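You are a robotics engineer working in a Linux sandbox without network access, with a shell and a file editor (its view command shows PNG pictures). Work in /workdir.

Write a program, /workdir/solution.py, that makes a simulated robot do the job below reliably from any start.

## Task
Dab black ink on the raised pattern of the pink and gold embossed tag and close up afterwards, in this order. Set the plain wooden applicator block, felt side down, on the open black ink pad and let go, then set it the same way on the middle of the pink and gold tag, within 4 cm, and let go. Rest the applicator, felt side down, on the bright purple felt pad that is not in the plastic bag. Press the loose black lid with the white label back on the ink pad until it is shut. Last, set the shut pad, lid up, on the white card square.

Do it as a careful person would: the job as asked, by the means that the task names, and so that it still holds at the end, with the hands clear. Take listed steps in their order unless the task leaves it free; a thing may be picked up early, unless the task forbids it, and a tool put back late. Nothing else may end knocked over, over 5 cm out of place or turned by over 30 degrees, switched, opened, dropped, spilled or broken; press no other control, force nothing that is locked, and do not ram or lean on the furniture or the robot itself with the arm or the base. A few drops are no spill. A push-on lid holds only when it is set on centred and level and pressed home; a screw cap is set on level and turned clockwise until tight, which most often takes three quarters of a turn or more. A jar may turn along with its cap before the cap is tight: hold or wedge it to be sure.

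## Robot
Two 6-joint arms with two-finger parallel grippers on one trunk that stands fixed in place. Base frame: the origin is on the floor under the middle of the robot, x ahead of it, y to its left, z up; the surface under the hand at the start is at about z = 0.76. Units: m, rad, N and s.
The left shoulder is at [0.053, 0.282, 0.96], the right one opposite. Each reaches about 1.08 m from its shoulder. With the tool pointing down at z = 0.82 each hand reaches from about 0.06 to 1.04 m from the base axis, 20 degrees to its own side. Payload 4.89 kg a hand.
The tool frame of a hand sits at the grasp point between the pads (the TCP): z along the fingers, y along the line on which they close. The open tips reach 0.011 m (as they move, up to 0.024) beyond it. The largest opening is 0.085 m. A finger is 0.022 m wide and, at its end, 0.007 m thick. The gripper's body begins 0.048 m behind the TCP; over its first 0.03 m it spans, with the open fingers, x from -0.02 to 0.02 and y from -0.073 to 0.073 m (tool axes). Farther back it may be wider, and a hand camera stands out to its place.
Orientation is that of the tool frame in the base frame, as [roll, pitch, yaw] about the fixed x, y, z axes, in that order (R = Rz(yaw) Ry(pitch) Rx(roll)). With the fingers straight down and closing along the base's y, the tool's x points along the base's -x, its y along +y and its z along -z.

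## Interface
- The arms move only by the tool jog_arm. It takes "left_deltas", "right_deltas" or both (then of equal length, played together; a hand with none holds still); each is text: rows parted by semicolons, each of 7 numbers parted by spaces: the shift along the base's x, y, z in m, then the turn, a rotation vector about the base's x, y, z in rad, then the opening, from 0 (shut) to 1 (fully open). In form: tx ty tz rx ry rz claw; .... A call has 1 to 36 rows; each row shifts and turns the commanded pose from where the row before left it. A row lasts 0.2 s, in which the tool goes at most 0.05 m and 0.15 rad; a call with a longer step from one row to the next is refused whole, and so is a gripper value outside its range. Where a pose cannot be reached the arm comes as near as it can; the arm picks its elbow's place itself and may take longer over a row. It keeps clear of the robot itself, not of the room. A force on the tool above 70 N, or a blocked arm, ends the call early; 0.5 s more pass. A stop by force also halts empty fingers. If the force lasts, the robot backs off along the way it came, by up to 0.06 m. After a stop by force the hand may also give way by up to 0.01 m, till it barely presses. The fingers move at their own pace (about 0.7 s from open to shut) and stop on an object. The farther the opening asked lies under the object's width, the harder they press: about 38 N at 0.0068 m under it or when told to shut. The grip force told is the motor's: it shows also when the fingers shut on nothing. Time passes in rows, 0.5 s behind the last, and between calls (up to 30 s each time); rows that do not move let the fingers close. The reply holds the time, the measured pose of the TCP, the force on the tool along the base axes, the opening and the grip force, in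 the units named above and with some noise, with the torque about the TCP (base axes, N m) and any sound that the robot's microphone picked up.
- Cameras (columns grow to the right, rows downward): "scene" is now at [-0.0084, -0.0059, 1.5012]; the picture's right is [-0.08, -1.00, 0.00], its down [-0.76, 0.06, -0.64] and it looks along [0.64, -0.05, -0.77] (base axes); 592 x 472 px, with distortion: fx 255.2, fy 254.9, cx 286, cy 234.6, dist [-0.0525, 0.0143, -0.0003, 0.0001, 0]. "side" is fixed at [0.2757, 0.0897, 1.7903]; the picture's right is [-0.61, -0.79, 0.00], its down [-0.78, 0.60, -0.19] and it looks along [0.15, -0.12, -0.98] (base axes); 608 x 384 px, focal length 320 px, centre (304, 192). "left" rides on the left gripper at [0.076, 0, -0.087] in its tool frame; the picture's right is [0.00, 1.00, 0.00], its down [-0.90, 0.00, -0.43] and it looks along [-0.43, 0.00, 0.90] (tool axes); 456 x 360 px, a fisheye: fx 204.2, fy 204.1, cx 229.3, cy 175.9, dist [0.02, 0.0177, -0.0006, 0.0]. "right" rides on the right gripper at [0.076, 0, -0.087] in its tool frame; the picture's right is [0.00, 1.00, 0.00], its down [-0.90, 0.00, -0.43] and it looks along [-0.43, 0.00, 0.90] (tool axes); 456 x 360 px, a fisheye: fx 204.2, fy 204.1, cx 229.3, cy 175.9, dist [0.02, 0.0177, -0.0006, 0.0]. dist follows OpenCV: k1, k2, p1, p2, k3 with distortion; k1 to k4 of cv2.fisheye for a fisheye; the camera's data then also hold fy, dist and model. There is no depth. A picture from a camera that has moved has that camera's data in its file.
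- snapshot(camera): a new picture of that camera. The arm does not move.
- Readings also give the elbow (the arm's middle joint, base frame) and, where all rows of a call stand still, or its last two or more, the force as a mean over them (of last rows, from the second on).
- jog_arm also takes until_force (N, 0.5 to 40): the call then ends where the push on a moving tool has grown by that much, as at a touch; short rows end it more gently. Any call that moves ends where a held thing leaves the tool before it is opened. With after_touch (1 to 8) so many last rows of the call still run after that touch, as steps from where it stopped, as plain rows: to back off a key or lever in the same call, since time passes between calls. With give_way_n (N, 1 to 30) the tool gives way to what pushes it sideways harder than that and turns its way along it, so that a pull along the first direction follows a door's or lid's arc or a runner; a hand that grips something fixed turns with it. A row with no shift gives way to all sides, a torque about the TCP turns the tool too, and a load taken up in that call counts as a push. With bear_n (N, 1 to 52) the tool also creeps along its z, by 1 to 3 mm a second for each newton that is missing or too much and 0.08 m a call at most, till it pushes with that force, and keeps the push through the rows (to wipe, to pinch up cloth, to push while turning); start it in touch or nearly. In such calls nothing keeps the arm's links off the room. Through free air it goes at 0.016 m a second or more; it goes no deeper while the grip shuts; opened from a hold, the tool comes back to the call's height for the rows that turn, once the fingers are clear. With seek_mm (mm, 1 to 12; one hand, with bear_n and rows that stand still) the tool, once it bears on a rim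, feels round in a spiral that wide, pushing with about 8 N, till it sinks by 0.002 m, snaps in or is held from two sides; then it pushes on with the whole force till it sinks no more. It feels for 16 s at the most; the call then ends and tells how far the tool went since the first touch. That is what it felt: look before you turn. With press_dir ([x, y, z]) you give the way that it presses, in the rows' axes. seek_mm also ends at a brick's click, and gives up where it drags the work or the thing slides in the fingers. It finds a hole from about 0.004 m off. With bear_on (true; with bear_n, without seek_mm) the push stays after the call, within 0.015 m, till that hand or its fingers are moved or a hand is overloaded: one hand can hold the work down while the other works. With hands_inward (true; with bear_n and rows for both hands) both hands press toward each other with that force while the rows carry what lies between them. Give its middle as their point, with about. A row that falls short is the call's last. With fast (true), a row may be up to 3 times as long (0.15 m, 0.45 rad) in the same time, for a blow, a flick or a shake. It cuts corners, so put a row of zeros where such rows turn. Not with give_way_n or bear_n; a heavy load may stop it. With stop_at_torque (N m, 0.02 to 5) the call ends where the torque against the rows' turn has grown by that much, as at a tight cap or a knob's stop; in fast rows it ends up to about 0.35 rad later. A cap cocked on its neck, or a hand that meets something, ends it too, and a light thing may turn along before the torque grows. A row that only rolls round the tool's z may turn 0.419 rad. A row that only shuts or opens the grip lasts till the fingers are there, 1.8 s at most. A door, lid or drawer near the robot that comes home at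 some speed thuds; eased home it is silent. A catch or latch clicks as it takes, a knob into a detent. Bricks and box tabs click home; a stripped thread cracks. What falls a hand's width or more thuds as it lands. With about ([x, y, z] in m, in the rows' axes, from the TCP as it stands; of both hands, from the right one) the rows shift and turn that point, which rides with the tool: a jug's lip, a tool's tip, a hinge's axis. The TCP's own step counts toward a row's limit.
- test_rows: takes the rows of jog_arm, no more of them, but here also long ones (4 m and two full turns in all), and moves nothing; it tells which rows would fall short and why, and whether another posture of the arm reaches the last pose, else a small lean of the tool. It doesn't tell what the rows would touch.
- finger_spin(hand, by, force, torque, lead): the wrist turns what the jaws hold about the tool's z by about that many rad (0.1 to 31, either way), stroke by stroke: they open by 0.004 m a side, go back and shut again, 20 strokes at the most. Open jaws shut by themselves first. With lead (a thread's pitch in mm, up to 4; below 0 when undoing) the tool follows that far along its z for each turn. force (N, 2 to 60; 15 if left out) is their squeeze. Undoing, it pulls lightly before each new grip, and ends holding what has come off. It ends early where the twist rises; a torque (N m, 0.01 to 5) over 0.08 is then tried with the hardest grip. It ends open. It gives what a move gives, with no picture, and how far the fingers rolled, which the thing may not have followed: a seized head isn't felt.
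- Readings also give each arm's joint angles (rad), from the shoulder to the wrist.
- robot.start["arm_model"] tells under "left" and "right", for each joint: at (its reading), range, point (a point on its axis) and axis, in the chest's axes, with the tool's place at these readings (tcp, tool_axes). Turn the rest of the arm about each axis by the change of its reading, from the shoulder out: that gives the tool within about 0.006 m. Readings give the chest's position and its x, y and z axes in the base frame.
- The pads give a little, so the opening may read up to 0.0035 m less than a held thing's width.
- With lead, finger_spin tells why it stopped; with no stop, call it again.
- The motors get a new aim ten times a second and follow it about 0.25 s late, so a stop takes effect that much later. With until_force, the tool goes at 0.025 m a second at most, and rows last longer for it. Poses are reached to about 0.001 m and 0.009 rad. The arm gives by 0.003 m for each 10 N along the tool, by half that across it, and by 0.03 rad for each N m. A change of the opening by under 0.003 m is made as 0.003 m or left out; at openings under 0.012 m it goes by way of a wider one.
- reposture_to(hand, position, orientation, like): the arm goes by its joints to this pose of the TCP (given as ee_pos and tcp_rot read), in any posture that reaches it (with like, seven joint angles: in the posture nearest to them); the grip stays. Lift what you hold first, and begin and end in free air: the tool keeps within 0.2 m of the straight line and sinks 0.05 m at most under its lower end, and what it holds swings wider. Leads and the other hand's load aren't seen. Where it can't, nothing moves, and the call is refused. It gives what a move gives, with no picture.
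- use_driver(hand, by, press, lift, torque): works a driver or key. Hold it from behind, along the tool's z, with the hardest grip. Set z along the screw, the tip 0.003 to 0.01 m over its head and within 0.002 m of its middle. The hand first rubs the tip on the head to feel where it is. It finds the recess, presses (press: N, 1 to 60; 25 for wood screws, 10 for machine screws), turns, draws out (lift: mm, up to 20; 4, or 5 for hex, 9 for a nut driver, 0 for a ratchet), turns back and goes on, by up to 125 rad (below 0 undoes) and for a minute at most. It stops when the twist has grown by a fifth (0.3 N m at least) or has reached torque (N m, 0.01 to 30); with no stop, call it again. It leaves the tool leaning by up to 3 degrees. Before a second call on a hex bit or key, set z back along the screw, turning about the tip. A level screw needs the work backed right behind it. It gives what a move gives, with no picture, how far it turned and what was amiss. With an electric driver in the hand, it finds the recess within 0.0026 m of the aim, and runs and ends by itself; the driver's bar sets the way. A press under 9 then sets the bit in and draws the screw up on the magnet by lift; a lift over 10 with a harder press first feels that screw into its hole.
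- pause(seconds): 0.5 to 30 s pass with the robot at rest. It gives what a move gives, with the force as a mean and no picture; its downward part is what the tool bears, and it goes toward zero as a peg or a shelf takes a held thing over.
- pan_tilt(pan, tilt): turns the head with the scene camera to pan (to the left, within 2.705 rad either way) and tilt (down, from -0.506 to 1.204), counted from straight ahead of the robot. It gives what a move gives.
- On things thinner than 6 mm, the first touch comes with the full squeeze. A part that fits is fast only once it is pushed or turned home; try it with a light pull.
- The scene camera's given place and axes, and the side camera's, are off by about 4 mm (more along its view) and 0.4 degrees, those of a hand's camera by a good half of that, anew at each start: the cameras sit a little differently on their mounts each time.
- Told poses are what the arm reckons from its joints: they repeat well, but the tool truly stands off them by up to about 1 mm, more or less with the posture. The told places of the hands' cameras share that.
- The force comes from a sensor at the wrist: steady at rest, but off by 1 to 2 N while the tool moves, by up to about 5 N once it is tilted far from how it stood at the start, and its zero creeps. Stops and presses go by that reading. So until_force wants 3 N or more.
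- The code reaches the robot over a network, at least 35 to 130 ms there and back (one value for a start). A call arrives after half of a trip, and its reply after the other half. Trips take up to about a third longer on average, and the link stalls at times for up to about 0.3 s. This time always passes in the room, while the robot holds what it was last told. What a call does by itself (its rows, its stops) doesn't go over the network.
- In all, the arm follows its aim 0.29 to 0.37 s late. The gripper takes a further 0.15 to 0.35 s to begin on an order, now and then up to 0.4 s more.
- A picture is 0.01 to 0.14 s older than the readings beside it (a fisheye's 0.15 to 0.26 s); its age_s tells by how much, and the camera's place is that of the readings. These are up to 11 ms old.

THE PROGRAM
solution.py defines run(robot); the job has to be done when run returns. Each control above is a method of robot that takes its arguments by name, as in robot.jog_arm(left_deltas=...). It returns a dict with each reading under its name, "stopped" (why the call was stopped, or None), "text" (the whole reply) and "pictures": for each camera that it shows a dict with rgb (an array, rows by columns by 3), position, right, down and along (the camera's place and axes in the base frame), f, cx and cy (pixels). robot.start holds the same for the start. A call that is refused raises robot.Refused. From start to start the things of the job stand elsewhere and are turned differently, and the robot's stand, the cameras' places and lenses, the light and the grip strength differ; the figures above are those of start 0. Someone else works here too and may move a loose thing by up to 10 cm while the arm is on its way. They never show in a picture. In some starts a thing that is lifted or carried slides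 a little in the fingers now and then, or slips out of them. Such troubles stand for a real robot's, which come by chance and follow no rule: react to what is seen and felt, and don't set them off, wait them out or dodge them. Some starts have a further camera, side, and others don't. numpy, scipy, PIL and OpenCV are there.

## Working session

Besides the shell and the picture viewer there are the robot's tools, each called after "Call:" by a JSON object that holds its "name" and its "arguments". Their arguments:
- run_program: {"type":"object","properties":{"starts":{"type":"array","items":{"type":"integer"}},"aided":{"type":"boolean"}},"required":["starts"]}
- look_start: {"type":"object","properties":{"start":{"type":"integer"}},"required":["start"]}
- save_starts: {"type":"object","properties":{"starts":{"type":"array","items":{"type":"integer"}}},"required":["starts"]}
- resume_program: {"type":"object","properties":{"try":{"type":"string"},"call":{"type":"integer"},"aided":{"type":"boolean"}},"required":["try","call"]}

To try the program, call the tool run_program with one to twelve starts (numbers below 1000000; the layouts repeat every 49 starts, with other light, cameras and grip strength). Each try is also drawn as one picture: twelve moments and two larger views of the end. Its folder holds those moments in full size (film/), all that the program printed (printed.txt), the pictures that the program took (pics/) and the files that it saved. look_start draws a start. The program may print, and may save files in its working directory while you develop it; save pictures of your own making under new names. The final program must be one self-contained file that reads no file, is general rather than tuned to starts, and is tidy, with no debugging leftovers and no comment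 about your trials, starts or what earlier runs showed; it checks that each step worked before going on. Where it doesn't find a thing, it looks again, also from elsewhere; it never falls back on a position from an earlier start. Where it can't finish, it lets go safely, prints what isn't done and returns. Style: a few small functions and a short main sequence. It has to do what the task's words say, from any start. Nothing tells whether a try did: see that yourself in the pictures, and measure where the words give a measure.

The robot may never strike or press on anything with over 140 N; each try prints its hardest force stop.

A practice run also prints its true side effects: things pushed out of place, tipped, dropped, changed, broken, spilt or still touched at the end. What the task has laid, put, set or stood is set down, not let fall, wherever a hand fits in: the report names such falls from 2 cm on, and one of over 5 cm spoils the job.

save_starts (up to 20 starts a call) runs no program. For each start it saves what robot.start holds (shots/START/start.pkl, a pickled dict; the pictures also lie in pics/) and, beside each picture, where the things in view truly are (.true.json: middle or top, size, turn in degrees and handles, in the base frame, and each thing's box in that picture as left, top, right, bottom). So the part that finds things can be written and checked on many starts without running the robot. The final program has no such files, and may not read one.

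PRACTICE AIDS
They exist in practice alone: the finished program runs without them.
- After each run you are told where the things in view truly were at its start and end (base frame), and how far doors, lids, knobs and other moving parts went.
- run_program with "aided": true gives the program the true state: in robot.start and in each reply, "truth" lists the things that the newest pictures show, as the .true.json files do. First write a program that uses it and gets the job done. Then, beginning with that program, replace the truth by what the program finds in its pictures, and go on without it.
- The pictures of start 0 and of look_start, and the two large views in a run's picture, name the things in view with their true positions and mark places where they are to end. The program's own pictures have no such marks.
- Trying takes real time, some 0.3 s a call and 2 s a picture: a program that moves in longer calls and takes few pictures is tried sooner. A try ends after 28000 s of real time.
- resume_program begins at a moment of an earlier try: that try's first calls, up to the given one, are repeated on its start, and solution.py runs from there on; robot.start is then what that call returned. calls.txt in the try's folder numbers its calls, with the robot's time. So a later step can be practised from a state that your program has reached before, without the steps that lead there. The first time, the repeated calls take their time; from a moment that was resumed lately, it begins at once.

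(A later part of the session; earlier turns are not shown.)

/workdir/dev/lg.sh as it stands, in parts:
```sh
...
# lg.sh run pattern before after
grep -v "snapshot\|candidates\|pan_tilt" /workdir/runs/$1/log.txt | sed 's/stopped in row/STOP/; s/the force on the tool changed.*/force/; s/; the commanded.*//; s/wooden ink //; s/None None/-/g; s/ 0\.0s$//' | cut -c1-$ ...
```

Call:
{"name": "run_program", "arguments": {"starts": [150,235,264,265,266,267,268,269,270,271,272,273], "aided": true}}

```text
start 150: the program ran to its end; ended at 268 s after 114 calls; force stops 0; side effects: none; picture: runs/059_start150/film.png
truly, at the start (base frame, m): wooden ink applicator middle [0.722, 0.247, 0.773], turned -29.0 degrees; black ink pad middle [0.559, -0.065, 0.768], turned -94.0 degrees; inked embossed tag middle [0.411, 0.383, 0.761], turned -142.0 degrees; purple felt pad middle [0.916, 0.124, 0.761], its own corners [[0.891, 0.131, 0.761], [0.916, 0.103, 0.761], [0.936, 0.113, 0.761], [0.918, 0.147, 0.761]], 100% lying open; white mount board square middle [0.469, -0.35, 0.761], turned -52.0 degrees; fluted lid middle [0.671, 0.339, 0.78], turned -120.0 degrees; embossing powder jar middle [0.671, 0.339, 0.771], turned -120.0 degrees; foil tape roll middle [0.756, 0.397, 0.768], turned -90.0 degrees; green felt pad middle [0.794, 0.335, 0.77], its own corners [[0.772, 0.346, 0.766], [0.789, 0.313, 0.771], [0.813, 0.323, 0.774], [0.8, 0.357, 0.77]], 100% lying open; tan felt pad middle [0.79, 0.337, 0.767], its own corners [[0.772, 0.353, 0.763], [0.784, 0.316, 0.768], [0.807, 0.323, 0.771], [0.799, 0.359, 0.766]], 100% lying open; clean felt pad middle [0.795, 0.327, 0.763], its own corners [[0.785, 0.348, 0.762], [0.771, 0.326, 0.764], [0.805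, 0.307, 0.765], [0.82, 0.328, 0.762]], 100% lying open; magenta felt pad middle [0.807, 0.359, 0.765], its own corners [[0.798, 0.373, 0.762], [0.785, 0.352, 0.762], [0.817, 0.344, 0.767], [0.829, 0.367, 0.768]], 100% lying open; clear plastic bag middle [0.843, 0.361, 0.766]; pink felt pad middle [0.836, 0.359, 0.762], its own corners [[0.814, 0.368, 0.762], [0.819, 0.343, 0.762], [0.857, 0.35, 0.762], [0.854, 0.376, 0.763]], 100% lying open; violet felt pad middle [0.844, 0.341, 0.767], its own corners [[0.823, 0.356, 0.77], [0.82, 0.326, 0.767], [0.865, 0.325, 0.765], [0.868, 0.357, 0.768]], 100% lying open; speckled grey felt pad middle [0.826, 0.245, 0.762], its own corners [[0.803, 0.261, 0.761], [0.804, 0.232, 0.762], [0.848, 0.23, 0.762], [0.848, 0.258, 0.761]], 100% lying open
truly, at the end (base frame, m): wooden ink applicator middle [0.918, 0.122, 0.776], turned -51.0 degrees; black ink pad middle [0.473, -0.352, 0.77], turned -141.0 degrees; inked embossed tag middle [0.411, 0.383, 0.761], turned -142.0 degrees; purple felt pad middle [0.916, 0.124, 0.761], its own corners [[0.891, 0.131, 0.761], [0.916, 0.103, 0.761], [0.936, 0.113, 0.761], [0.918, 0.147, 0.761]], 100% lying open; white mount board square middle [0.469, -0.35, 0.761], turned -52.0 degrees; ink pad lid middle [0.473, -0.352, 0.777], turned -142.0 degrees; fluted lid middle [0.671, 0.339, 0.78], turned -120.0 degrees; embossing powder jar middle [0.671, 0.339, 0.771], turned -120.0 degrees
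truly, parts that move: press lever turns from 0 (shut) to 80 (open) degrees: -0 at the start, -0 to -0 on the way, -0 at the end; upper die slides from 0 (shut) to 38 (open) mm: -0 at the start, -0 to -0 on the way, -0 at the end

start 235: the program ran to its end; ended at 237 s after 102 calls; force stops 0; side effects: none; picture: runs/059_start235/film.png
truly, at the start (base frame, m): wooden ink applicator middle [1.028, 0.043, 0.773], turned 165.0 degrees; black ink pad middle [0.557, -0.308, 0.768], turned -20.0 degrees; inked embossed tag middle [0.531, 0.356, 0.761], turned 50.0 degrees; purple felt pad middle [0.916, 0.074, 0.761], its own corners [[0.891, 0.081, 0.761], [0.916, 0.053, 0.761], [0.936, 0.063, 0.761], [0.918, 0.097, 0.761]], 100% lying open; white mount board square middle [0.359, -0.258, 0.761], turned 156.0 degrees; upper die middle [0.812, -0.435, 0.848], slid to -0.0 (shut 0.0, open 0.038); fluted lid middle [0.671, 0.289, 0.78], turned -120.0 degrees; press lever middle [0.868, -0.435, 0.997], turned to -0.0 degrees (shut 0.0, open 80.0); embossing powder jar middle [0.671, 0.289, 0.771], turned -120.0 degrees; embossing press middle [0.82, -0.435, 0.837], turned -90.0 degrees; ink pad lid middle [0.47, -0.05, 0.766], turned -90.0 degrees; smooth foil tag middle [0.83, -0.261, 0.761], turned -94.0 degrees; stained craft sheet middle [0.748, 0.075, 0.76], its own corners [[0.602, 0.176, 0.76], [0.616, -0.044, 0.76], [0.894, -0.026, 0.76], [0.88, 0.194, 0.76]], 100% lying open; embossed silver tag middle [0.805, -0.149, 0.761], turned -82.0 degrees; green felt pad middle [0.794, 0.285, 0.77], its own corners [[0.773, 0.295, 0.766], [0.789, 0.263, 0.771], [0.813, 0.273, 0.774], [0.801, 0.307, 0.77]], 100% lying open; foil tape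 roll middle [0.756, 0.347, 0.768], turned -90.0 degrees
truly, at the end (base frame, m): wooden ink applicator middle [0.917, 0.07, 0.776], turned 128.0 degrees; black ink pad middle [0.359, -0.257, 0.77], turned 65.0 degrees; inked embossed tag middle [0.531, 0.356, 0.761], turned 50.0 degrees; purple felt pad middle [0.916, 0.074, 0.761], its own corners [[0.891, 0.081, 0.761], [0.916, 0.053, 0.761], [0.936, 0.063, 0.761], [0.918, 0.097, 0.761]], 100% lying open; white mount board square middle [0.359, -0.258, 0.761], turned 156.0 degrees; ink pad lid middle [0.359, -0.257, 0.777], turned -114.0 degrees; fluted lid middle [0.671, 0.289, 0.78], turned -120.0 degrees
truly, parts that move: upper die slides from 0 (shut) to 38 (open) mm: -0 at the start, -0 to -0 on the way, -0 at the end; press lever turns from 0 (shut) to 80 (open) degrees: -0 at the start, -0 to -0 on the way, -0 at the end

start 264: the program ran to its end; ended at 293 s after 113 calls; force stops 0; side effects: none; picture: runs/059_start264/film.png
truly, at the start (base frame, m): wooden ink applicator middle [0.785, 0.2, 0.773], turned 55.0 degrees; black ink pad middle [0.644, -0.21, 0.768], turned -96.0 degrees; inked embossed tag middle [0.499, 0.451, 0.761], turned 31.0 degrees; purple felt pad middle [0.916, 0.174, 0.761], its own corners [[0.891, 0.181, 0.761], [0.916, 0.153, 0.761], [0.936, 0.163, 0.761], [0.918, 0.197, 0.761]], 100% lying open; white mount board square middle [0.358, 0.046, 0.761], turned 103.0 degrees; press lever middle [0.868, -0.335, 0.997], turned to -0.0 degrees (shut 0.0, open 80.0); upper die middle [0.812, -0.335, 0.848], slid to -0.0 (shut 0.0, open 0.038); fluted lid middle [0.671, 0.389, 0.78], turned -120.0 degrees; embossing powder jar middle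 [0.671, 0.389, 0.771], turned -120.0 degrees; embossing press middle [0.82, -0.335, 0.837], turned -90.0 degrees; smooth foil tag middle [0.83, -0.161, 0.761], turned -94.0 degrees; green felt pad middle [0.794, 0.385, 0.77], its own corners [[0.773, 0.395, 0.766], [0.789, 0.363, 0.771], [0.814, 0.373, 0.774], [0.801, 0.407, 0.77]], 100% lying open; foil tape roll middle [0.756, 0.447, 0.768], turned -90.0 degrees; tan felt pad middle [0.79, 0.387, 0.767], its own corners [[0.772, 0.403, 0.763], [0.784, 0.366, 0.768], [0.807, 0.373, 0.771], [0.799, 0.409, 0.766]], 100% lying open; lamp head middle [0.785, 0.448, 1.303], turned to -0.0 degrees (shut -30.0, open 30.0); clean felt pad middle [0.802, 0.379, 0.767], its own corners [[0.792, 0.393, 0.764], [0.789, 0.364, 0.766], [0.812, 0.364, 0.769], [0.817, 0.394, 0.769]], 100% lying open
truly, at the end (base frame, m): wooden ink applicator middle [0.917, 0.168, 0.773], turned 129.0 degrees; black ink pad middle [0.356, 0.05, 0.77], turned -167.0 degrees; inked embossed tag middle [0.499, 0.451, 0.761], turned 31.0 degrees; purple felt pad middle [0.916, 0.174, 0.761], its own corners [[0.891, 0.181, 0.761], [0.916, 0.153, 0.761], [0.936, 0.163, 0.761], [0.918, 0.197, 0.761]], 100% lying open; white mount board square middle [0.358, 0.046, 0.761], turned 103.0 degrees; fluted lid middle [0.671, 0.389, 0.78], turned -120.0 degrees; embossing powder jar middle [0.671, 0.389, 0.771], turned -120.0 degrees
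truly, parts that move: press lever turns from 0 (shut) to 80 (open) degrees: -0 at the start, -0 to -0 on the way, -0 at the end; upper die slides from 0 (shut) to 38 (open) mm: -0 at the start, -0 to -0 on the way, -0 at the end; lamp head turns from -30 (shut) to 30 (open) degrees: -0 at the start, -0 to -0 on the way, -0 at the end; heat tool switch slides from 0 (shut) to 10 (open) mm: 0 at the start, 0 to 0 on the way, 0 at the end

start 265: the program ran to its end; ended at 267 s after 112 calls; force stops 0; side effects: none; picture: runs/059_start265/film.png
truly, at the start (base frame, m): wooden ink applicator middle [0.87, 0.023, 0.773], turned -42.0 degrees; black ink pad middle [0.609, -0.23, 0.768], turned 36.0 degrees; inked embossed tag middle [0.524, 0.287, 0.761], turned -4.0 degrees; purple felt pad middle [0.916, 0.124, 0.761], its own corners [[0.891, 0.131, 0.761], [0.916, 0.103, 0.761], [0.936, 0.113, 0.761], [0.918, 0.147, 0.761]], 100% lying open; white mount board square middle [0.387, -0.319, 0.761], turned 49.0 degrees; press lever middle [0.868, -0.385, 0.997], turned to -0.0 degrees (shut 0.0, open 80.0); upper die middle [0.812, -0.385, 0.848], slid to -0.0 (shut 0.0, open 0.038); fluted lid middle [0.671, 0.339, 0.78], turned -120.0 degrees; smooth foil tag middle [0.83, -0.211, 0.761], turned -94.0 degrees; embossing powder jar middle [0.671, 0.339, 0.771], turned -120.0 degrees; embossing press middle [0.82, -0.385, 0.837], turned -90.0 degrees; stained craft sheet middle [0.748, 0.125, 0.76], its own corners [[0.602, 0.226, 0.76], [0.616, 0.006, 0.76], [0.894, 0.024, 0.763], [0.88, 0.244, 0.76]], 100% lying open; embossed silver tag middle [0.805, -0.099, 0.761], turned -82.0 degrees; green felt pad middle [0.794, 0.335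, 0.77], its own corners [[0.773, 0.345, 0.766], [0.789, 0.313, 0.771], [0.814, 0.323, 0.774], [0.801, 0.357, 0.77]], 100% lying open; clean felt pad middle [0.795, 0.327, 0.763], its own corners [[0.785, 0.348, 0.762], [0.771, 0.326, 0.764], [0.805, 0.306, 0.765], [0.82, 0.328, 0.762]], 100% lying open; speckled grey felt pad middle [0.826, 0.245, 0.762], its own corners [[0.803, 0.261, 0.761], [0.804, 0.232, 0.762], [0.848, 0.23, 0.762], [0.848, 0.258, 0.761]], 100% lying open
truly, at the end (base frame, m): wooden ink applicator middle [0.917, 0.119, 0.776], turned 128.0 degrees; black ink pad middle [0.39, -0.323, 0.77], turned 49.0 degrees; inked embossed tag middle [0.524, 0.287, 0.761], turned -4.0 degrees; purple felt pad middle [0.916, 0.124, 0.761], its own corners [[0.891, 0.131, 0.761], [0.916, 0.103, 0.761], [0.936, 0.113, 0.761], [0.918, 0.147, 0.761]], 100% lying open; white mount board square middle [0.387, -0.319, 0.761], turned 49.0 degrees; ink pad lid middle [0.39, -0.323, 0.777], turned -131.0 degrees; fluted lid middle [0.671, 0.339, 0.78], turned -120.0 degrees; embossing powder jar middle [0.671, 0.339, 0.771], turned -120.0 degrees
truly, parts that move: press lever turns from 0 (shut) to 80 (open) degrees: -0 at the start, -0 to -0 on the way, -0 at the end; upper die slides from 0 (shut) to 38 (open) mm: -0 at the start, -0 to -0 on the way, -0 at the end; heat tool switch slides from 0 (shut) to 10 (open) mm: 0 at the start, 0 to 0 on the way, 0 at the end

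start 266: the program ran to its end; ended at 240 s after 109 calls; force stops 0; side effects: none; picture: runs/059_start266/film.png
truly, at the start (base frame, m): wooden ink applicator middle [0.772, -0.009, 0.773], turned 164.0 degrees; black ink pad middle [0.64, -0.182, 0.768], turned -82.0 degrees; inked embossed tag middle [0.521, 0.294, 0.761], turned -151.0 degrees; purple felt pad middle [0.916, 0.124, 0.761], its own corners [[0.891, 0.131, 0.761], [0.916, 0.103, 0.761], [0.936, 0.113, 0.761], [0.918, 0.147, 0.761]], 100% lying open; white mount board square middle [0.353, -0.195, 0.761], turned -26.0 degrees; fluted lid middle [0.671, 0.339, 0.78], turned -120.0 degrees; embossing powder jar middle [0.671, 0.339, 0.771], turned -120.0 degrees; green felt pad middle [0.794, 0.335, 0.77], its own corners [[0.773, 0.345, 0.766], [0.789, 0.313, 0.771], [0.814, 0.323, 0.774], [0.801, 0.357, 0.77]], 100% lying open; tan felt pad middle [0.79, 0.337, 0.767], its own corners [[0.772, 0.353, 0.763], [0.784, 0.316, 0.768], [0.807, 0.323, 0.771], [0.799, 0.359, 0.766]], 100% lying open; foil tape roll middle [0.756, 0.397, 0.768], turned -90.0 degrees; clean felt pad middle [0.795, 0.327, 0.763], its own corners [[0.785, 0.348, 0.762], [0.771, 0.326, 0.764], [0.805, 0.306, 0.765], [0.82, 0.328, 0.762]], 100% lying open; magenta felt pad middle [0.807, 0.359, 0.765], its own corners [[0.798, 0.372, 0.762], [0.785, 0.352, 0.762], [0.817, 0.344, 0.767], [0.829, 0.366, 0.768]], 100% lying open; clear plastic bag middle [0.843, 0.36, 0.766]; violet felt pad middle [0.844, 0.341, 0.767], its own corners [[0.823, 0.356, 0.77], [0.82, 0.326, 0.767], [0.865, 0.325, 0.765], [0.868, 0.357, 0.768]], 100% lying open; speckled grey felt pad middle [0.826, 0.245, 0.762],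 its own corners [[0.803, 0.261, 0.761], [0.804, 0.232, 0.762], [0.848, 0.23, 0.762], [0.848, 0.258, 0.761]], 100% lying open; pink felt pad middle [0.836, 0.359, 0.762], its own corners [[0.814, 0.368, 0.762], [0.819, 0.343, 0.762], [0.857, 0.35, 0.762], [0.854, 0.376, 0.763]], 100% lying open
truly, at the end (base frame, m): wooden ink applicator middle [0.917, 0.121, 0.776], turned 129.0 degrees; black ink pad middle [0.354, -0.196, 0.77], turned -115.0 degrees; inked embossed tag middle [0.521, 0.294, 0.761], turned -151.0 degrees; purple felt pad middle [0.916, 0.124, 0.761], its own corners [[0.891, 0.131, 0.761], [0.916, 0.103, 0.761], [0.936, 0.113, 0.761], [0.918, 0.147, 0.761]], 100% lying open; white mount board square middle [0.353, -0.195, 0.761], turned -26.0 degrees; ink pad lid middle [0.354, -0.196, 0.777], turned -115.0 degrees; fluted lid middle [0.671, 0.339, 0.78], turned -120.0 degrees; embossing powder jar middle [0.671, 0.339, 0.771], turned -120.0 degrees
truly, parts that move: press lever turns from 0 (shut) to 80 (open) degrees: -0 at the start, -0 to -0 on the way, -0 at the end; upper die slides from 0 (shut) to 38 (open) mm: -0 at the start, -0 to -0 on the way, -0 at the end; heat tool switch slides from 0 (shut) to 10 (open) mm: 0 at the start, 0 to 0 on the way, 0 at the end

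start 267: the program ran to its end; ended at 263 s after 112 calls; force stops 0; side effects: none; picture: runs/059_start267/film.png
truly, at the start (base frame, m): wooden ink applicator middle [0.766, 0.245, 0.773], turned -103.0 degrees; black ink pad middle [0.696, -0.193, 0.768], turned -164.0 degrees; inked embossed tag middle [0.474, 0.215, 0.761], turned 155.0 degrees; purple felt pad middle [0.966, 0.124, 0.761], its own corners [[0.941, 0.131, 0.761], [0.966, 0.103, 0.761], [0.986, 0.113, 0.761], [0.968, 0.147, 0.761]], 100% lying open; white mount board square middle [0.502, -0.195, 0.761], turned 23.0 degrees; fluted lid middle [0.721, 0.339, 0.78], turned -120.0 degrees; embossing powder jar middle [0.721, 0.339, 0.771], turned -120.0 degrees; upper die middle [0.862, -0.385, 0.848], slid to -0.0 (shut 0.0, open 0.038); press lever middle [0.918, -0.385, 0.997], turned to -0.0 degrees (shut 0.0, open 80.0); foil tape roll middle [0.806, 0.397, 0.768], turned -90.0 degrees; embossing press middle [0.87, -0.385, 0.837], turned -90.0 degrees; tan felt pad middle [0.84, 0.337, 0.767], its own corners [[0.822, 0.353, 0.763], [0.834, 0.316, 0.768], [0.857, 0.323, 0.771], [0.849, 0.359, 0.766]], 100% lying open; green felt pad middle [0.844, 0.335, 0.77], its own corners [[0.823, 0.345, 0.766], [0.839, 0.313, 0.771], [0.864, 0.323, 0.774], [0.851, 0.357, 0.77]], 100% lying open; clean felt pad middle [0.845, 0.327, 0.763], its own corners [[0.835, 0.348, 0.762], [0.821, 0.326, 0.764], [0.855, 0.306, 0.765], [0.87, 0.328, 0.762]], 100% lying open; ink pad lid middle [0.52, 0.0, 0.766], turned -90.0 degrees; clean felt pad middle [0.852, 0.329, 0.767], its own corners [[0.842, 0.343, 0.764], [0.839, 0.314, 0.766], [0.862, 0.314, 0.769], [0.867, 0.344, 0.769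]], 100% lying open
truly, at the end (base frame, m): wooden ink applicator middle [0.972, 0.123, 0.776], turned -51.0 degrees; black ink pad middle [0.502, -0.196, 0.77], turned -157.0 degrees; inked embossed tag middle [0.474, 0.215, 0.761], turned 155.0 degrees; purple felt pad middle [0.966, 0.124, 0.761], its own corners [[0.941, 0.131, 0.761], [0.966, 0.103, 0.761], [0.986, 0.113, 0.761], [0.968, 0.147, 0.761]], 100% lying open; white mount board square middle [0.502, -0.195, 0.761], turned 23.0 degrees; ink pad lid middle [0.502, -0.196, 0.777], turned -157.0 degrees
truly, parts that move: upper die slides from 0 (shut) to 38 (open) mm: -0 at the start, -0 to -0 on the way, -0 at the end; press lever turns from 0 (shut) to 80 (open) degrees: -0 at the start, -0 to -0 on the way, -0 at the end; heat tool switch slides from 0 (shut) to 10 (open) mm: 0 at the start, 0 to 0 on the way, 0 at the end

start 268: the program ran to its end; ended at 287 s after 125 calls; force stops 0; side effects: none; picture: runs/059_start268/film.png
truly, at the start (base frame, m): wooden ink applicator middle [0.579, 0.088, 0.773], turned -49.0 degrees; black ink pad middle [0.66, -0.143, 0.768], turned 78.0 degrees; inked embossed tag middle [0.384, 0.353, 0.761], turned 108.0 degrees; purple felt pad middle [0.916, 0.124, 0.761], its own corners [[0.891, 0.131, 0.761], [0.916, 0.103, 0.761], [0.936, 0.113, 0.761], [0.918, 0.147, 0.761]], 100% lying open; white mount board square middle [0.353, -0.256, 0.761], turned -41.0 degrees; fluted lid middle [0.671, 0.339, 0.78], turned -120.0 degrees; embossing powder jar middle [0.671, 0.339, 0.771], turned -120.0 degrees; upper die middle [0.812, -0.385, 0.848], slid to -0.0 (shut 0.0, open 0.038); press lever middle [0.868, -0.385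, 0.997], turned to -0.0 degrees (shut 0.0, open 80.0); green felt pad middle [0.794, 0.335, 0.77], its own corners [[0.773, 0.345, 0.766], [0.789, 0.313, 0.771], [0.814, 0.323, 0.774], [0.801, 0.357, 0.77]], 100% lying open; tan felt pad middle [0.79, 0.337, 0.767], its own corners [[0.772, 0.353, 0.763], [0.784, 0.316, 0.768], [0.807, 0.323, 0.771], [0.799, 0.359, 0.766]], 100% lying open; clean felt pad middle [0.802, 0.329, 0.767], its own corners [[0.792, 0.343, 0.764], [0.789, 0.314, 0.766], [0.812, 0.314, 0.769], [0.817, 0.344, 0.769]], 100% lying open; clean felt pad middle [0.795, 0.327, 0.763], its own corners [[0.785, 0.348, 0.762], [0.771, 0.326, 0.764], [0.805, 0.306, 0.765], [0.82, 0.328, 0.762]], 100% lying open; foil tape roll middle [0.756, 0.397, 0.768], turned -90.0 degrees; magenta felt pad middle [0.807, 0.359, 0.765], its own corners [[0.798, 0.372, 0.762], [0.785, 0.352, 0.762], [0.817, 0.344, 0.767], [0.829, 0.366, 0.768]], 100% lying open; speckled grey felt pad middle [0.826, 0.245, 0.762], its own corners [[0.803, 0.261, 0.761], [0.804, 0.232, 0.762], [0.848, 0.23, 0.762], [0.848, 0.258, 0.761]], 100% lying open
truly, at the end (base frame, m): wooden ink applicator middle [0.922, 0.12, 0.776], turned -53.0 degrees; black ink pad middle [0.352, -0.256, 0.77], turned 49.0 degrees; inked embossed tag middle [0.384, 0.353, 0.761], turned 108.0 degrees; purple felt pad middle [0.916, 0.124, 0.761], its own corners [[0.891, 0.131, 0.761], [0.916, 0.103, 0.761], [0.936, 0.113, 0.761], [0.918, 0.147, 0.761]], 100% lying open; white mount board square middle [0.353, -0.256, 0.761], turned -41.0 degrees; ink pad lid middle [0.352, -0.256, 0.777], turned -131.0 degrees; fluted lid middle [0.671, 0.339, 0.78], turned -120.0 degrees; embossing powder jar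 middle [0.671, 0.339, 0.771], turned -120.0 degrees
truly, parts that move: upper die slides from 0 (shut) to 38 (open) mm: -0 at the start, -0 to -0 on the way, -0 at the end; press lever turns from 0 (shut) to 80 (open) degrees: -0 at the start, -0 to -0 on the way, -0 at the end; heat tool switch slides from 0 (shut) to 10 (open) mm: 0 at the start, 0 to 0 on the way, 0 at the end
Could not shut the ink pad: the grip missed the ink pad

start 269: the program ran to its end; ended at 278 s after 113 calls; force stops 0; side effects: none; picture: runs/059_start269/film.png
truly, at the start (base frame, m): wooden ink applicator middle [0.747, 0.042, 0.773], turned -51.0 degrees; black ink pad middle [0.709, -0.174, 0.768], turned 17.0 degrees; inked embossed tag middle [0.468, 0.156, 0.761], turned -145.0 degrees; purple felt pad middle [0.966, 0.124, 0.761], its own corners [[0.941, 0.131, 0.761], [0.966, 0.103, 0.761], [0.986, 0.113, 0.761], [0.968, 0.147, 0.761]], 100% lying open; white mount board square middle [0.509, -0.219, 0.761], turned -33.0 degrees; fluted lid middle [0.721, 0.339, 0.78], turned -120.0 degrees; embossing powder jar middle [0.721, 0.339, 0.771], turned -120.0 degrees; ink pad lid middle [0.52, 0.0, 0.766], turned -90.0 degrees; upper die middle [0.862, -0.385, 0.848], slid to -0.0 (shut 0.0, open 0.038); stained craft sheet middle [0.798, 0.125, 0.76], its own corners [[0.652, 0.226, 0.76], [0.666, 0.006, 0.76], [0.944, 0.024, 0.76], [0.93, 0.244, 0.76]], 100% lying open; press lever middle [0.918, -0.385, 0.997], turned to -0.0 degrees (shut 0.0, open 80.0); embossing press middle [0.87, -0.385, 0.837], turned -90.0 degrees; green felt pad middle [0.844, 0.335, 0.77], its own corners [[0.823, 0.345, 0.766], [0.839, 0.313, 0.771], [0.864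, 0.323, 0.774], [0.851, 0.357, 0.77]], 100% lying open; tan felt pad middle [0.84, 0.337, 0.767], its own corners [[0.822, 0.353, 0.763], [0.834, 0.316, 0.768], [0.857, 0.323, 0.771], [0.849, 0.359, 0.766]], 100% lying open; foil tape roll middle [0.806, 0.397, 0.768], turned -90.0 degrees; clean felt pad middle [0.845, 0.327, 0.763], its own corners [[0.835, 0.348, 0.762], [0.821, 0.326, 0.764], [0.855, 0.306, 0.765], [0.87, 0.328, 0.762]], 100% lying open
truly, at the end (base frame, m): wooden ink applicator middle [0.966, 0.119, 0.776], turned 129.0 degrees; black ink pad middle [0.508, -0.218, 0.77], turned 57.0 degrees; inked embossed tag middle [0.468, 0.156, 0.761], turned -145.0 degrees; purple felt pad middle [0.966, 0.124, 0.762], its own corners [[0.942, 0.132, 0.764], [0.966, 0.103, 0.761], [0.986, 0.113, 0.761], [0.968, 0.147, 0.761]], 100% lying open; white mount board square middle [0.509, -0.219, 0.761], turned -33.0 degrees; ink pad lid middle [0.508, -0.218, 0.777], turned -123.0 degrees
truly, parts that move: upper die slides from 0 (shut) to 38 (open) mm: -0 at the start, -0 to -0 on the way, -0 at the end; press lever turns from 0 (shut) to 80 (open) degrees: -0 at the start, -0 to -0 on the way, -0 at the end; heat tool switch slides from 0 (shut) to 10 (open) mm: 0 at the start, 0 to 0 on the way, 0 at the end

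start 270: the program ran to its end; ended at 258 s after 110 calls; force stops 0; side effects: none; picture: runs/059_start270/film.png
truly, at the start (base frame, m): wooden ink applicator middle [0.85, 0.018, 0.773], turned 42.0 degrees; black ink pad middle [0.62, -0.196, 0.768], turned 113.0 degrees; inked embossed tag middle [0.36, 0.25, 0.761], turned 138.0 degrees; purple felt pad middle [0.916, 0.124, 0.761], its own corners [[0.891, 0.131, 0.761], [0.916, 0.103, 0.761], [0.936, 0.113, 0.761], [0.918, 0.147, 0.761]], 100% lying open; white mount board square middle [0.491, -0.137, 0.761], turned 155.0 degrees; upper die middle [0.812, -0.385, 0.848], slid to -0.0 (shut 0.0, open 0.038); embossed silver tag middle [0.805, -0.099, 0.761], turned -82.0 degrees; smooth foil tag middle [0.83, -0.211, 0.761], turned -94.0 degrees; press lever middle [0.868, -0.385, 0.997], turned to -0.0 degrees (shut 0.0, open 80.0); fluted lid middle [0.671, 0.339, 0.78], turned -120.0 degrees; ink pad lid middle [0.47, 0.0, 0.766], turned -90.0 degrees; embossing powder jar middle [0.671, 0.339, 0.771], turned -120.0 degrees; embossing press middle [0.82, -0.385, 0.837], turned -90.0 degrees; lamp head middle [0.785, 0.398, 1.303], turned to -0.0 degrees (shut -30.0, open 30.0); stained craft sheet middle [0.748, 0.125, 0.76], its own corners [[0.602, 0.226, 0.76], [0.616, 0.006, 0.76], [0.894, 0.024, 0.762], [0.88, 0.244, 0.76]], 100% lying open; green felt pad middle [0.794, 0.335, 0.77], its own corners [[0.773, 0.345, 0.766], [0.789, 0.313, 0.771], [0.814, 0.323, 0.774], [0.801, 0.357, 0.77]], 100% lying open
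truly, at the end (base frame, m): wooden ink applicator middle [0.918, 0.119, 0.776], turned -51.0 degrees; black ink pad middle [0.494, -0.139, 0.77], turned -115.0 degrees; inked embossed tag middle [0.36, 0.25, 0.761], turned 138.0 degrees; purple felt pad middle [0.916, 0.124, 0.761], its own corners [[0.891, 0.131, 0.761], [0.916, 0.103, 0.761], [0.936, 0.113, 0.761], [0.918, 0.147, 0.761]], 100% lying open; white mount board square middle [0.491, -0.137, 0.761], turned 155.0 degrees; fluted lid middle [0.671, 0.339, 0.78], turned -120.0 degrees; embossing powder jar middle [0.671, 0.339, 0.771], turned -120.0 degrees
truly, parts that move: upper die slides from 0 (shut) to 38 (open) mm: -0 at the start, -0 to -0 on the way, -0 at the end; press lever turns from 0 (shut) to 80 (open) degrees: -0 at the start, -0 to -0 on the way, -0 at the end; lamp head turns from -30 (shut) to 30 (open) degrees: -0 at the start, -0 to -0 on the way, -0 at the end; heat tool switch slides from 0 (shut) to 10 (open) mm: 0 at the start, 0 to 0 on the way, 0 at the end

start 271: the program ran to its end; ended at 232 s after 104 calls; force stops 0; side effects: none; picture: runs/059_start271/film.png
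truly, at the start (base frame, m): wooden ink applicator middle [1.023, -0.032, 0.773], turned -4.0 degrees; black ink pad middle [0.684, -0.214, 0.768], turned 99.0 degrees; inked embossed tag middle [0.507, 0.289, 0.761], turned -161.0 degrees; purple felt pad middle [0.916, 0.124, 0.761], its own corners [[0.891, 0.131, 0.761], [0.916, 0.103, 0.761], [0.936, 0.113, 0.761], [0.918, 0.147, 0.761]], 100% lying open; white mount board square middle [0.542, -0.234, 0.761], turned 8.0 degrees; press lever middle [0.868, -0.385, 0.997], turned to -0.0 degrees (shut 0.0, open 80.0); upper die middle [0.812, -0.385, 0.848], slid to -0.0 (shut 0.0, open 0.038); fluted lid middle [0.671, 0.339, 0.78], turned -120.0 degrees; embossing powder jar middle [0.671, 0.339, 0.771], turned -120.0 degrees; embossing press middle [0.82, -0.385, 0.837], turned -90.0 degrees; ink pad lid middle [0.47, 0.0, 0.766], turned -90.0 degrees; smooth foil tag middle [0.83, -0.211, 0.761], turned -94.0 degrees; stained craft sheet middle [0.748, 0.125, 0.76], its own corners [[0.602, 0.226, 0.76], [0.616, 0.006, 0.76], [0.894, 0.024, 0.76], [0.88, 0.244, 0.76]], 100% lying open; embossed silver tag middle [0.805, -0.099, 0.761], turned -82.0 degrees; foil tape roll middle [0.756, 0.397, 0.768], turned -90.0 degrees; green felt pad middle [0.794, 0.335, 0.77], its own corners [[0.773, 0.345, 0.766], [0.789, 0.313, 0.771], [0.814, 0.323, 0.774], [0.801, 0.357, 0.77]], 100% lying open
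truly, at the end (base frame, m): wooden ink applicator middle [0.919, 0.119, 0.776], turned 128.0 degrees; black ink pad middle [0.542, -0.233, 0.77], turned 9.0 degrees; inked embossed tag middle [0.507, 0.289, 0.761], turned -160.0 degrees; purple felt pad middle [0.916, 0.124, 0.761], its own corners [[0.891, 0.131, 0.761], [0.916, 0.103, 0.761], [0.936, 0.113, 0.761], [0.918, 0.147, 0.761]], 100% lying open; white mount board square middle [0.542, -0.234, 0.761], turned 8.0 degrees; ink pad lid middle [0.542, -0.233, 0.777], turned -172.0 degrees; fluted lid middle [0.671, 0.339, 0.78], turned -120.0 degrees; embossing powder jar middle [0.671, 0.339, 0.771], turned -120.0 degrees
truly, parts that move: press lever turns from 0 (shut) to 80 (open) degrees: -0 at the start, -0 to -0 on the way, -0 at the end; upper die slides from 0 (shut) to 38 (open) mm: -0 at the start, -0 to -0 on the way, -0 at the end; heat tool switch slides from 0 (shut) to 10 (open) mm: 0 at the start, 0 to 0 on the way, 0 at the end

start 272: the program ran to its end; ended at 252 s after 109 calls; force stops 0; side effects: none; picture: runs/059_start272/film.png
truly, at the start (base frame, m): wooden ink applicator middle [0.835, -0.047, 0.773], turned 9.0 degrees; black ink pad middle [0.625, -0.193, 0.768], turned -43.0 degrees; inked embossed tag middle [0.374, 0.271, 0.761], turned -165.0 degrees; purple felt pad middle [0.916, 0.074, 0.761], its own corners [[0.891, 0.081, 0.761], [0.916, 0.053, 0.761], [0.936, 0.063, 0.761], [0.918, 0.097, 0.761]], 100% lying open; white mount board square middle [0.354, -0.316, 0.761], turned -54.0 degrees; fluted lid middle [0.671, 0.289, 0.78], turned -120.0 degrees; embossing powder jar middle [0.671, 0.289, 0.771], turned -120.0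 degrees; press lever middle [0.868, -0.435, 0.997], turned to -0.0 degrees (shut 0.0, open 80.0); stained craft sheet middle [0.748, 0.075, 0.76], its own corners [[0.602, 0.176, 0.76], [0.616, -0.044, 0.76], [0.894, -0.026, 0.761], [0.88, 0.194, 0.76]], 100% lying open; upper die middle [0.812, -0.435, 0.848], slid to -0.0 (shut 0.0, open 0.038); green felt pad middle [0.794, 0.285, 0.77], its own corners [[0.773, 0.295, 0.766], [0.789, 0.263, 0.771], [0.813, 0.273, 0.774], [0.801, 0.307, 0.77]], 100% lying open; clean felt pad middle [0.795, 0.277, 0.763], its own corners [[0.785, 0.298, 0.762], [0.771, 0.276, 0.764], [0.805, 0.256, 0.765], [0.82, 0.278, 0.762]], 100% lying open; speckled grey felt pad middle [0.826, 0.195, 0.762], its own corners [[0.803, 0.211, 0.761], [0.804, 0.182, 0.762], [0.848, 0.18, 0.762], [0.848, 0.208, 0.761]], 100% lying open; lamp head middle [0.785, 0.348, 1.303], turned to -0.0 degrees (shut -30.0, open 30.0); foil tape roll middle [0.756, 0.347, 0.768], turned -90.0 degrees; black felt pad middle [0.844, 0.158, 0.762], its own corners [[0.825, 0.173, 0.762], [0.825, 0.145, 0.762], [0.861, 0.142, 0.762], [0.867, 0.172, 0.762]], 100% lying open
truly, at the end (base frame, m): wooden ink applicator middle [0.919, 0.07, 0.776], turned -50.0 degrees; black ink pad middle [0.355, -0.315, 0.77], turned 35.0 degrees; inked embossed tag middle [0.374, 0.271, 0.761], turned -165.0 degrees; purple felt pad middle [0.916, 0.074, 0.762], its own corners [[0.891, 0.082, 0.764], [0.915, 0.053, 0.761], [0.935, 0.063, 0.761], [0.918, 0.097, 0.764]], 100% lying open; white mount board square middle [0.354, -0.316, 0.761], turned -54.0 degrees; ink pad lid middle [0.355, -0.315, 0.777], turned -145.0 degrees; fluted lid middle [0.671, 0.289, 0.78], turned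 -120.0 degrees
truly, parts that move: press lever turns from 0 (shut) to 80 (open) degrees: -0 at the start, -0 to -0 on the way, -0 at the end; upper die slides from 0 (shut) to 38 (open) mm: -0 at the start, -0 to -0 on the way, -0 at the end; lamp head turns from -30 (shut) to 30 (open) degrees: -0 at the start, -0 to -0 on the way, -0 at the end; heat tool switch slides from 0 (shut) to 10 (open) mm: 0 at the start, 0 to 0 on the way, 0 at the end

start 273: the program ran to its end; ended at 275 s after 112 calls; force stops 0; side effects: none; picture: runs/059_start273/film.png
truly, at the start (base frame, m): wooden ink applicator middle [0.761, 0.106, 0.773], turned 40.0 degrees; black ink pad middle [0.621, -0.237, 0.768], turned -113.0 degrees; inked embossed tag middle [0.46, 0.238, 0.761], turned 63.0 degrees; purple felt pad middle [0.916, 0.124, 0.761], its own corners [[0.891, 0.131, 0.761], [0.916, 0.103, 0.761], [0.936, 0.113, 0.761], [0.918, 0.147, 0.761]], 100% lying open; white mount board square middle [0.455, -0.357, 0.761], turned -166.0 degrees; fluted lid middle [0.671, 0.339, 0.78], turned -120.0 degrees; embossing powder jar middle [0.671, 0.339, 0.771], turned -120.0 degrees; green felt pad middle [0.794, 0.335, 0.77], its own corners [[0.773, 0.345, 0.766], [0.789, 0.313, 0.771], [0.814, 0.323, 0.774], [0.801, 0.357, 0.77]], 100% lying open; tan felt pad middle [0.79, 0.337, 0.767], its own corners [[0.772, 0.353, 0.763], [0.784, 0.316, 0.768], [0.807, 0.323, 0.771], [0.799, 0.359, 0.766]], 100% lying open; foil tape roll middle [0.756, 0.397, 0.768], turned -90.0 degrees; clean felt pad middle [0.802, 0.329, 0.767], its own corners [[0.792, 0.343, 0.764], [0.789, 0.314, 0.766], [0.812, 0.314, 0.769], [0.817, 0.344, 0.769]], 100%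 lying open; clean felt pad middle [0.795, 0.327, 0.763], its own corners [[0.785, 0.348, 0.762], [0.771, 0.326, 0.764], [0.805, 0.306, 0.765], [0.82, 0.328, 0.762]], 100% lying open; magenta felt pad middle [0.807, 0.359, 0.765], its own corners [[0.798, 0.372, 0.762], [0.785, 0.352, 0.762], [0.817, 0.344, 0.767], [0.829, 0.366, 0.768]], 100% lying open; clear plastic bag middle [0.843, 0.36, 0.766]; violet felt pad middle [0.844, 0.341, 0.767], its own corners [[0.823, 0.356, 0.77], [0.82, 0.326, 0.767], [0.865, 0.325, 0.765], [0.868, 0.357, 0.768]], 100% lying open; pink felt pad middle [0.836, 0.359, 0.762], its own corners [[0.814, 0.368, 0.762], [0.819, 0.343, 0.762], [0.857, 0.35, 0.762], [0.854, 0.376, 0.763]], 100% lying open
truly, at the end (base frame, m): wooden ink applicator middle [0.921, 0.122, 0.776], turned 126.0 degrees; black ink pad middle [0.454, -0.357, 0.77], turned -166.0 degrees; inked embossed tag middle [0.46, 0.238, 0.761], turned 63.0 degrees; purple felt pad middle [0.916, 0.124, 0.761], its own corners [[0.891, 0.131, 0.761], [0.916, 0.103, 0.761], [0.936, 0.113, 0.761], [0.918, 0.147, 0.761]], 100% lying open; white mount board square middle [0.455, -0.357, 0.761], turned -166.0 degrees; ink pad lid middle [0.454, -0.357, 0.777], turned -166.0 degrees; fluted lid middle [0.671, 0.339, 0.78], turned -120.0 degrees; embossing powder jar middle [0.671, 0.339, 0.771], turned -120.0 degrees
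truly, parts that move: press lever turns from 0 (shut) to 80 (open) degrees: -0 at the start, -0 to -0 on the way, -0 at the end; upper die slides from 0 (shut) to 38 (open) mm: -0 at the start, -0 to -0 on the way, -0 at the end; heat tool switch slides from 0 (shut) to 10 (open) mm: 0 at the start, 0 to 0 on the way, 0 at the end
```

```bash
cd /workdir; grep -h "heard" runs/059_*/log.txt | cut -c1-120; grep -h END runs/059_start264/log.txt; grep -v "snapshot\|candidates\|pan_tilt" runs/059_start264/log.txt | sed 's/stopped in row/STOP/; s/the force on the tool changed.*/force/; s/wooden ink //' | cut -c1-190 | sed -n 1,75p
```

```text
92 r 29 22 t 224.0 [0.5669, -0.0631, 0.8047] [86.7  0.1] [1.2, 0.5, 2.9] 0.0 heard: snap stopped in row 25 (right hand):
80 r 29 22 t 194.4 [0.5561, -0.305, 0.8047] [-19.7  -0.1] [0.3, 0.4, 1.8] 0.0 heard: snap stopped in row 24 (right hand)
89 r 29 22 t 236.1 [0.6388, -0.2092, 0.8044] [84.1 -0.2] [0.6, 0.3, 2.2] 0.0 heard: snap stopped in row 26 (right hand):
90 r 29 22 t 227.1 [0.6125, -0.2327, 0.8044] [36.5 -0. ] [0.1, 0.4, 3.1] 0.0 heard: snap stopped in row 24 (right hand):
87 r 29 22 t 199.8 [0.6426, -0.1846, 0.8044] [99.5 -0. ] [0.1, -0.3, 1.9] 0.0 heard: snap stopped in row 26 (right hand)
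90 r 29 22 t 225.2 [0.6962, -0.1944, 0.8042] [16.6  0.1] [-0.4, -0.6, 3.2] 0.0 heard: snap stopped in row 26 (right hand
103 r 29 22 t 244.6 [0.6762, -0.0743, 0.8043] [77.4  0.1] [0.7, 0.2, 1.5] 0.0 heard: snap stopped in row 26 (right hand)
91 r 29 22 t 238.1 [0.7075, -0.1727, 0.8044] [17.   0.5] [1.1, 0.4, 1.6] 0.0 heard: snap stopped in row 27 (right hand):
87 l 29 22 t 208.8 [0.6155, -0.1983, 0.8038] [-67.5   0.2] [-0.2, -0.4, 2.7] 0.0 heard: snap stopped in row 28 (left han
81 l 29 22 t 185.7 [0.6828, -0.2148, 0.8047] [-80.7  -0.2] [0.4, -0.3, 2.8] 0.0 heard: snap stopped in row 29 (left hand
87 r 29 22 t 211.5 [0.6283, -0.1921, 0.804] [-43.1  -0.3] [0.0, 0.0, 2.7] 0.0 heard: snap stopped in row 26 (right hand)
90 r 29 22 t 235.1 [0.6233, -0.2387, 0.8049] [67.5 -0.1] [-0.7, 1.0, 2.4] 0.0 heard: snap stopped in row 26 (right hand)
END ('wooden ink applicator', [0.917, 0.168, 0.773], [0.762, 0.783]) ('used brown applicator felt', [0.782, 0.207, 0.764], [0.76, 0.767]) ('purple felt pad', [0.916, 0.174, 0.761], None) ('black ink pad', [0.356, 0.05, 0.77], [0.762, 0.778]) ('ink pad lid', [0.356, 0.05, 0.777], [0.77, 0.783]) ('white mount board square', [0.358, 0.046, 0.761], [0.76, 0.762])
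1 l 18  t 4.4 [0.3596, 0.5195, 0.9993] [ 0. -0.] [0.3, -0.5, 0.0] 0.0852
2 r 17  t 8.5 [0.3593, -0.519, 1.0001] [-0. -0.] [0.2, -0.2, -0.2] 0.0852
5 l 20  t 15.9 [0.7989, 0.1826, 0.8796] [-17.9  -0. ] [-0.5, -0.1, 0.2] 0.0852
   recognise applicator [0.7825, 0.1974, 0.76, 0.963] true [0.785, 0.2, 0.76, 0.96] err 3.6 mm 0.2 deg 0.4s
7 l 20  t 21.5 [0.3595, 0.5194, 0.9995] [-0.1 -0.2] [0.0, -0.8, -0.3] 0.0852
8 r 17  t 25.6 [0.6635, -0.2108, 0.8798] [18.8 -0. ] [-0.1, 0.7, -0.3] 0.0852
   recognise ink pad [0.6412, -0.2083, 0.76, 1.4679] true [0.644, -0.21, 0.76, -1.676] err 3.2 mm 0.1 deg 0.2s
   PLAN applicator ink pad left 0.056 [ 0.783  0.197  0.788 -0.608  0.   ] [ 0.641 -0.208  0.804 -0.103  0.   ] 0.0 [[0.799, 0.104], [0.755, 0.314]] 2.2s
10 r 17  t 30.1 [0.3597, -0.5193, 0.9999] [ 0.1 -0. ] [0.3, 0.6, -0.6] 0.0852
11 l 20  t 34.9 [0.799, 0.1861, 0.8794] [-34.9   0.1] [-0.7, -0.4, 0.0] 0.0852
   recognise applicator [0.782, 0.1991, 0.76, 0.9655] true [0.785, 0.2, 0.76, 0.96] err 3.2 mm 0.3 deg 0.3s
   PLAN applicator ink pad left 0.056 [ 0.782  0.199  0.788 -0.605  0.   ] [ 0.641 -0.208  0.804 -0.103  0.   ] 0.0 [[0.798, 0.106], [0.754, 0.316]] 0.0s
13 l 4  t 37.5 [0.7823, 0.1993, 0.8179] [-34.9   0. ] [-0.1, -0.2, 0.4] 0.0704
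14 l 6 5 t 39.4 [0.7822, 0.1994, 0.7881] [-34.9   0.1] [0.0, -0.6, 0.3] 0.0704
15 l 1  t 41.7 [0.7822, 0.1995, 0.7881] [-34.9   0.1] [-0.1, -0.3, 2.9] 0.0559
16 l 5  t 43.4 [0.7818, 0.1985, 0.7955] [-34.9   0. ] [0.2, -0.3, -0.9] 0.0559
   MOVED applicator [0.784, 0.198, 0.773] 55.0 -> [0.783, 0.197, 0.781] 55.0 0 None
17 r 24  t 50.0 [0.7973, 0.1062, 0.8114] [64.6 34.5] [-0.4, -1.4, 0.9] 0.0
18 r 18 4 t 53.8 [0.7976, 0.1059, 0.7866] [64.6 34.5] [0.0, -0.4, 2.0] 0.0 STOP 16 (right hand): force
   MOVED black felt pad [0.844, 0.256, 0.763] None -> [0.844, 0.257, 0.768] None None 0.771
   MOVED speckled grey felt pad [0.826, 0.294, 0.763] None -> [0.826, 0.295, 0.768] None None 0.776
19 r 2  t 54.9 [0.7976, 0.1059, 0.7865] [64.6 34.7] [-0.5, -0.7, 5.9] 0.0
20 l 36  t 62.9 [0.774, 0.2338, 0.7953] [-34.9   0.1] [0.1, -0.7, -0.1] 0.0559
   MOVED applicator [0.784, 0.198, 0.781] 55.0 -> [0.776, 0.232, 0.78] 55.0 0 None
   MOVED stained craft sheet [0.747, 0.173, 0.764] None -> [0.747, 0.174, 0.761] None None 0.77
   MOVED black felt pad [0.844, 0.257, 0.768] None -> [0.847, 0.256, 0.762] None None 0.763
   MOVED speckled grey felt pad [0.826, 0.295, 0.768] None -> [0.829, 0.295, 0.763] None None 0.766
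21 l 36  t 70.8 [0.7657, 0.2679, 0.7953] [-34.9   0.1] [-0.1, -0.7, -0.4] 0.0559
   MOVED applicator [0.776, 0.232, 0.78] 55.0 -> [0.767, 0.267, 0.781] 55.0 0 None
22 l 36  t 78.8 [0.7609, 0.2873, 0.8166] [-34.9   0.1] [0.0, -0.8, -0.3] 0.0559
   MOVED applicator [0.767, 0.267, 0.781] 55.0 -> [0.763, 0.286, 0.802] 55.0 0 None
23 l 30  t 85.6 [0.7543, 0.3153, 0.822] [-34.9   0.1] [0.3, -0.9, -0.4] 0.0559
   MOVED applicator [0.763, 0.286, 0.802] 55.0 -> [0.756, 0.314, 0.807] 55.0 0 None
24 r 25  t 91.3 [0.36, -0.5193, 1.0] [-0.  -0.1] [0.0, -0.2, -0.7] 0.0
25 l 23  t 96.7 [0.6655, -0.2105, 0.8224] [-6. -0.] [0.1, 0.3, -0.2] 0.0559
   MOVED applicator [0.757, 0.314, 0.808] 55.0 -> [0.668, -0.211, 0.808] 84.0 1 None
   confirm ink pad [0.6435, -0.2135, 0.76, 1.4679] true [0.644, -0.21, 0.76, -1.676] err 3.5 mm 0.1 deg 0.0s
27 l 2  t 98.0 [0.643, -0.2136, 0.8226] [-6.1 -0. ] [0.0, -0.1, -0.3] 0.0559
   MOVED applicator [0.668, -0.211, 0.807] 84.0 -> [0.646, -0.214, 0.808] 84.0 0 None
28 l 9 3.5 t 100.6 [0.6431, -0.2138, 0.8045] [-6.1 -0. ] [-0.2, -0.2, 0.0] 0.0559
   MOVED applicator [0.646, -0.214, 0.808] 84.0 -> [0.645, -0.214, 0.79] 84.0 0 None
29 l 15 3.5 t 102.5 [0.6433, -0.214, 0.8016] [-6.1 -0. ] [0.3, 0.2, 1.1] 0.0559 STOP 7 (left hand): force
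   MOVED applicator [0.645, -0.214, 0.79] 84.0 -> [0.645, -0.214, 0.787] 84.0 0 None
30 l 1  t 103.9 [0.6432, -0.214, 0.8016] [-6.1 -0. ] [0.2, 0.1, 0.5] 0.0707
31 l 2  t 105.0 [0.6431, -0.2139, 0.8413] [-6.1 -0. ] [-0.2, -0.3, -0.3] 0.0707
32 l 3  t 106.4 [0.6634, -0.2151, 0.8798] [-6.1 -0. ] [-0.6, -0.1, -0.1] 0.0852
   recognise applicator [0.6431, -0.2172, 0.776, 1.4691] true [0.645, -0.214, 0.773, 1.466] err 3.8 mm 0.2 deg 0.3s
   recognise ink pad None true [0.644, -0.21, 0.76, -1.676]  0.2s
   confirm ink pad [0.6426, -0.2127, 0.76, 1.4679] true [0.644, -0.21, 0.76, -1.676] err 3.0 mm 0.1 deg 0.0s
34 l 19  t 112.1 [0.5222, 0.4388, 0.8798] [ 2.1 -0.1] [0.2, -0.3, -0.2] 0.0852
   recognise tag [0.4994, 0.4476, 0.76, 2.0828] true [0.499, 0.451, 0.76, 2.112] err 3.4 mm -1.7 deg 0.3s
   PLAN applicator tag left 0.036 [ 0.643 -0.217  0.807 -1.673  0.   ] [ 0.499  0.448  0.792 -0.012  0.   ] 1.05 None 0.9s
36 l 20  t 117.3 [0.6411, -0.2376, 0.8798] [-95.9   0.1] [-0.4, 0.2, -0.3] 0.0852
   recognise applicator [0.6434, -0.2112, 0.776, 1.461] true [0.645, -0.214, 0.773, 1.466] err 3.2 mm -0.3 deg 0.4s
   PLAN applicator tag left 0.036 [ 0.643 -0.211  0.807 -1.681  0.   ] [ 0.499  0.448  0.792 -0.012  0.   ] 1.05 None 0.0s
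38 l 4  t 120.0 [0.6436, -0.211, 0.8372] [-96.4   0.1] [0.1, -0.3, 0.3] 0.0503
39 l 6 5 t 122.0 [0.643, -0.2113, 0.807] [-96.4   0.1] [-0.1, -0.1, 0.2] 0.0503
40 l 1  t 124.2 [0.643, -0.2113, 0.8072] [-96.4   0.1] [-0.1, -0.1, 0.7] 0.036
41 l 28  t 130.6 [0.5241, 0.4466, 0.8261] [-0.6  0.1] [0.3, -0.2, 0.0] 0.036
   MOVED applicator [0.643, -0.213, 0.787] 83.0 -> [0.526, 0.447, 0.805] 179.0 0 None
   confirm tag [0.4996, 0.4475, 0.76, 2.0828] true [0.499, 0.451, 0.76, 2.112] err 3.5 mm -1.7 deg 0.1s
43 l 2  t 131.8 [0.4997, 0.4466, 0.8258] [-0.6  0.1] [0.6, -0.3, -0.1] 0.036
   MOVED applicator [0.526, 0.447, 0.805] 179.0 -> [0.502, 0.447, 0.805] 179.0 0 None
44 l 17 3.5 t 136.0 [0.4998, 0.4472, 0.7928] [-0.6  0.1] [0.2, -0.2, 0.3] 0.036
   MOVED applicator [0.502, 0.447, 0.805] 179.0 -> [0.502, 0.447, 0.772] 179.0 0 None
45 l 15 3.5 t 137.4 [0.4997, 0.4473, 0.7918] [-0.6  0.1] [0.2, -0.2, 0.8] 0.036 STOP 4 (left hand): force
46 l 1  t 139.0 [0.4997, 0.4473, 0.7918] [-0.6  0.1] [0.2, -0.2, 0.4] 0.0496
47 l 2  t 140.2 [0.4997, 0.4471, 0.8319] [-0.6  0.1] [-0.2, -0.1, -0.5] 0.0496
48 l 4  t 141.7 [0.5195, 0.4471, 0.8801] [-0.6 -0. ] [-0.5, 0.0, -0.3] 0.0852
   recognise applicator [0.4995, 0.4438, 0.761, 3.1212] true [0.502, 0.447, 0.758, 3.124] err 4.0 mm -0.2 deg 0.3s
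   recognise tag [0.4991, 0.4469, 0.76, 2.0914] true [0.499, 0.451, 0.76, 2.112] err 4.1 mm -1.2 deg 0.3s
50 l 15  t 148.1 [0.924, 0.1623, 0.8797] [-16.5   6.9] [-0.5, 0.4, -0.1] 0.0852
   recognise purple felt [0.9157, 0.1704, 0.76, 2.2499] true [0.916, 0.174, 0.76, -0.842] err 3.6 mm -2.8 deg 0.2s
   PLAN applicator purple felt left 0.036 [ 0.5    0.444  0.792 -0.02   0.   ] [ 0.916  0.17   0.793 -0.892  0.   ] 0.0 None 2.2s
52 l 15  t 152.2 [0.5193, 0.4426, 0.8796] [-1.3  0.1] [0.3, -0.8, 0.2] 0.0852
```

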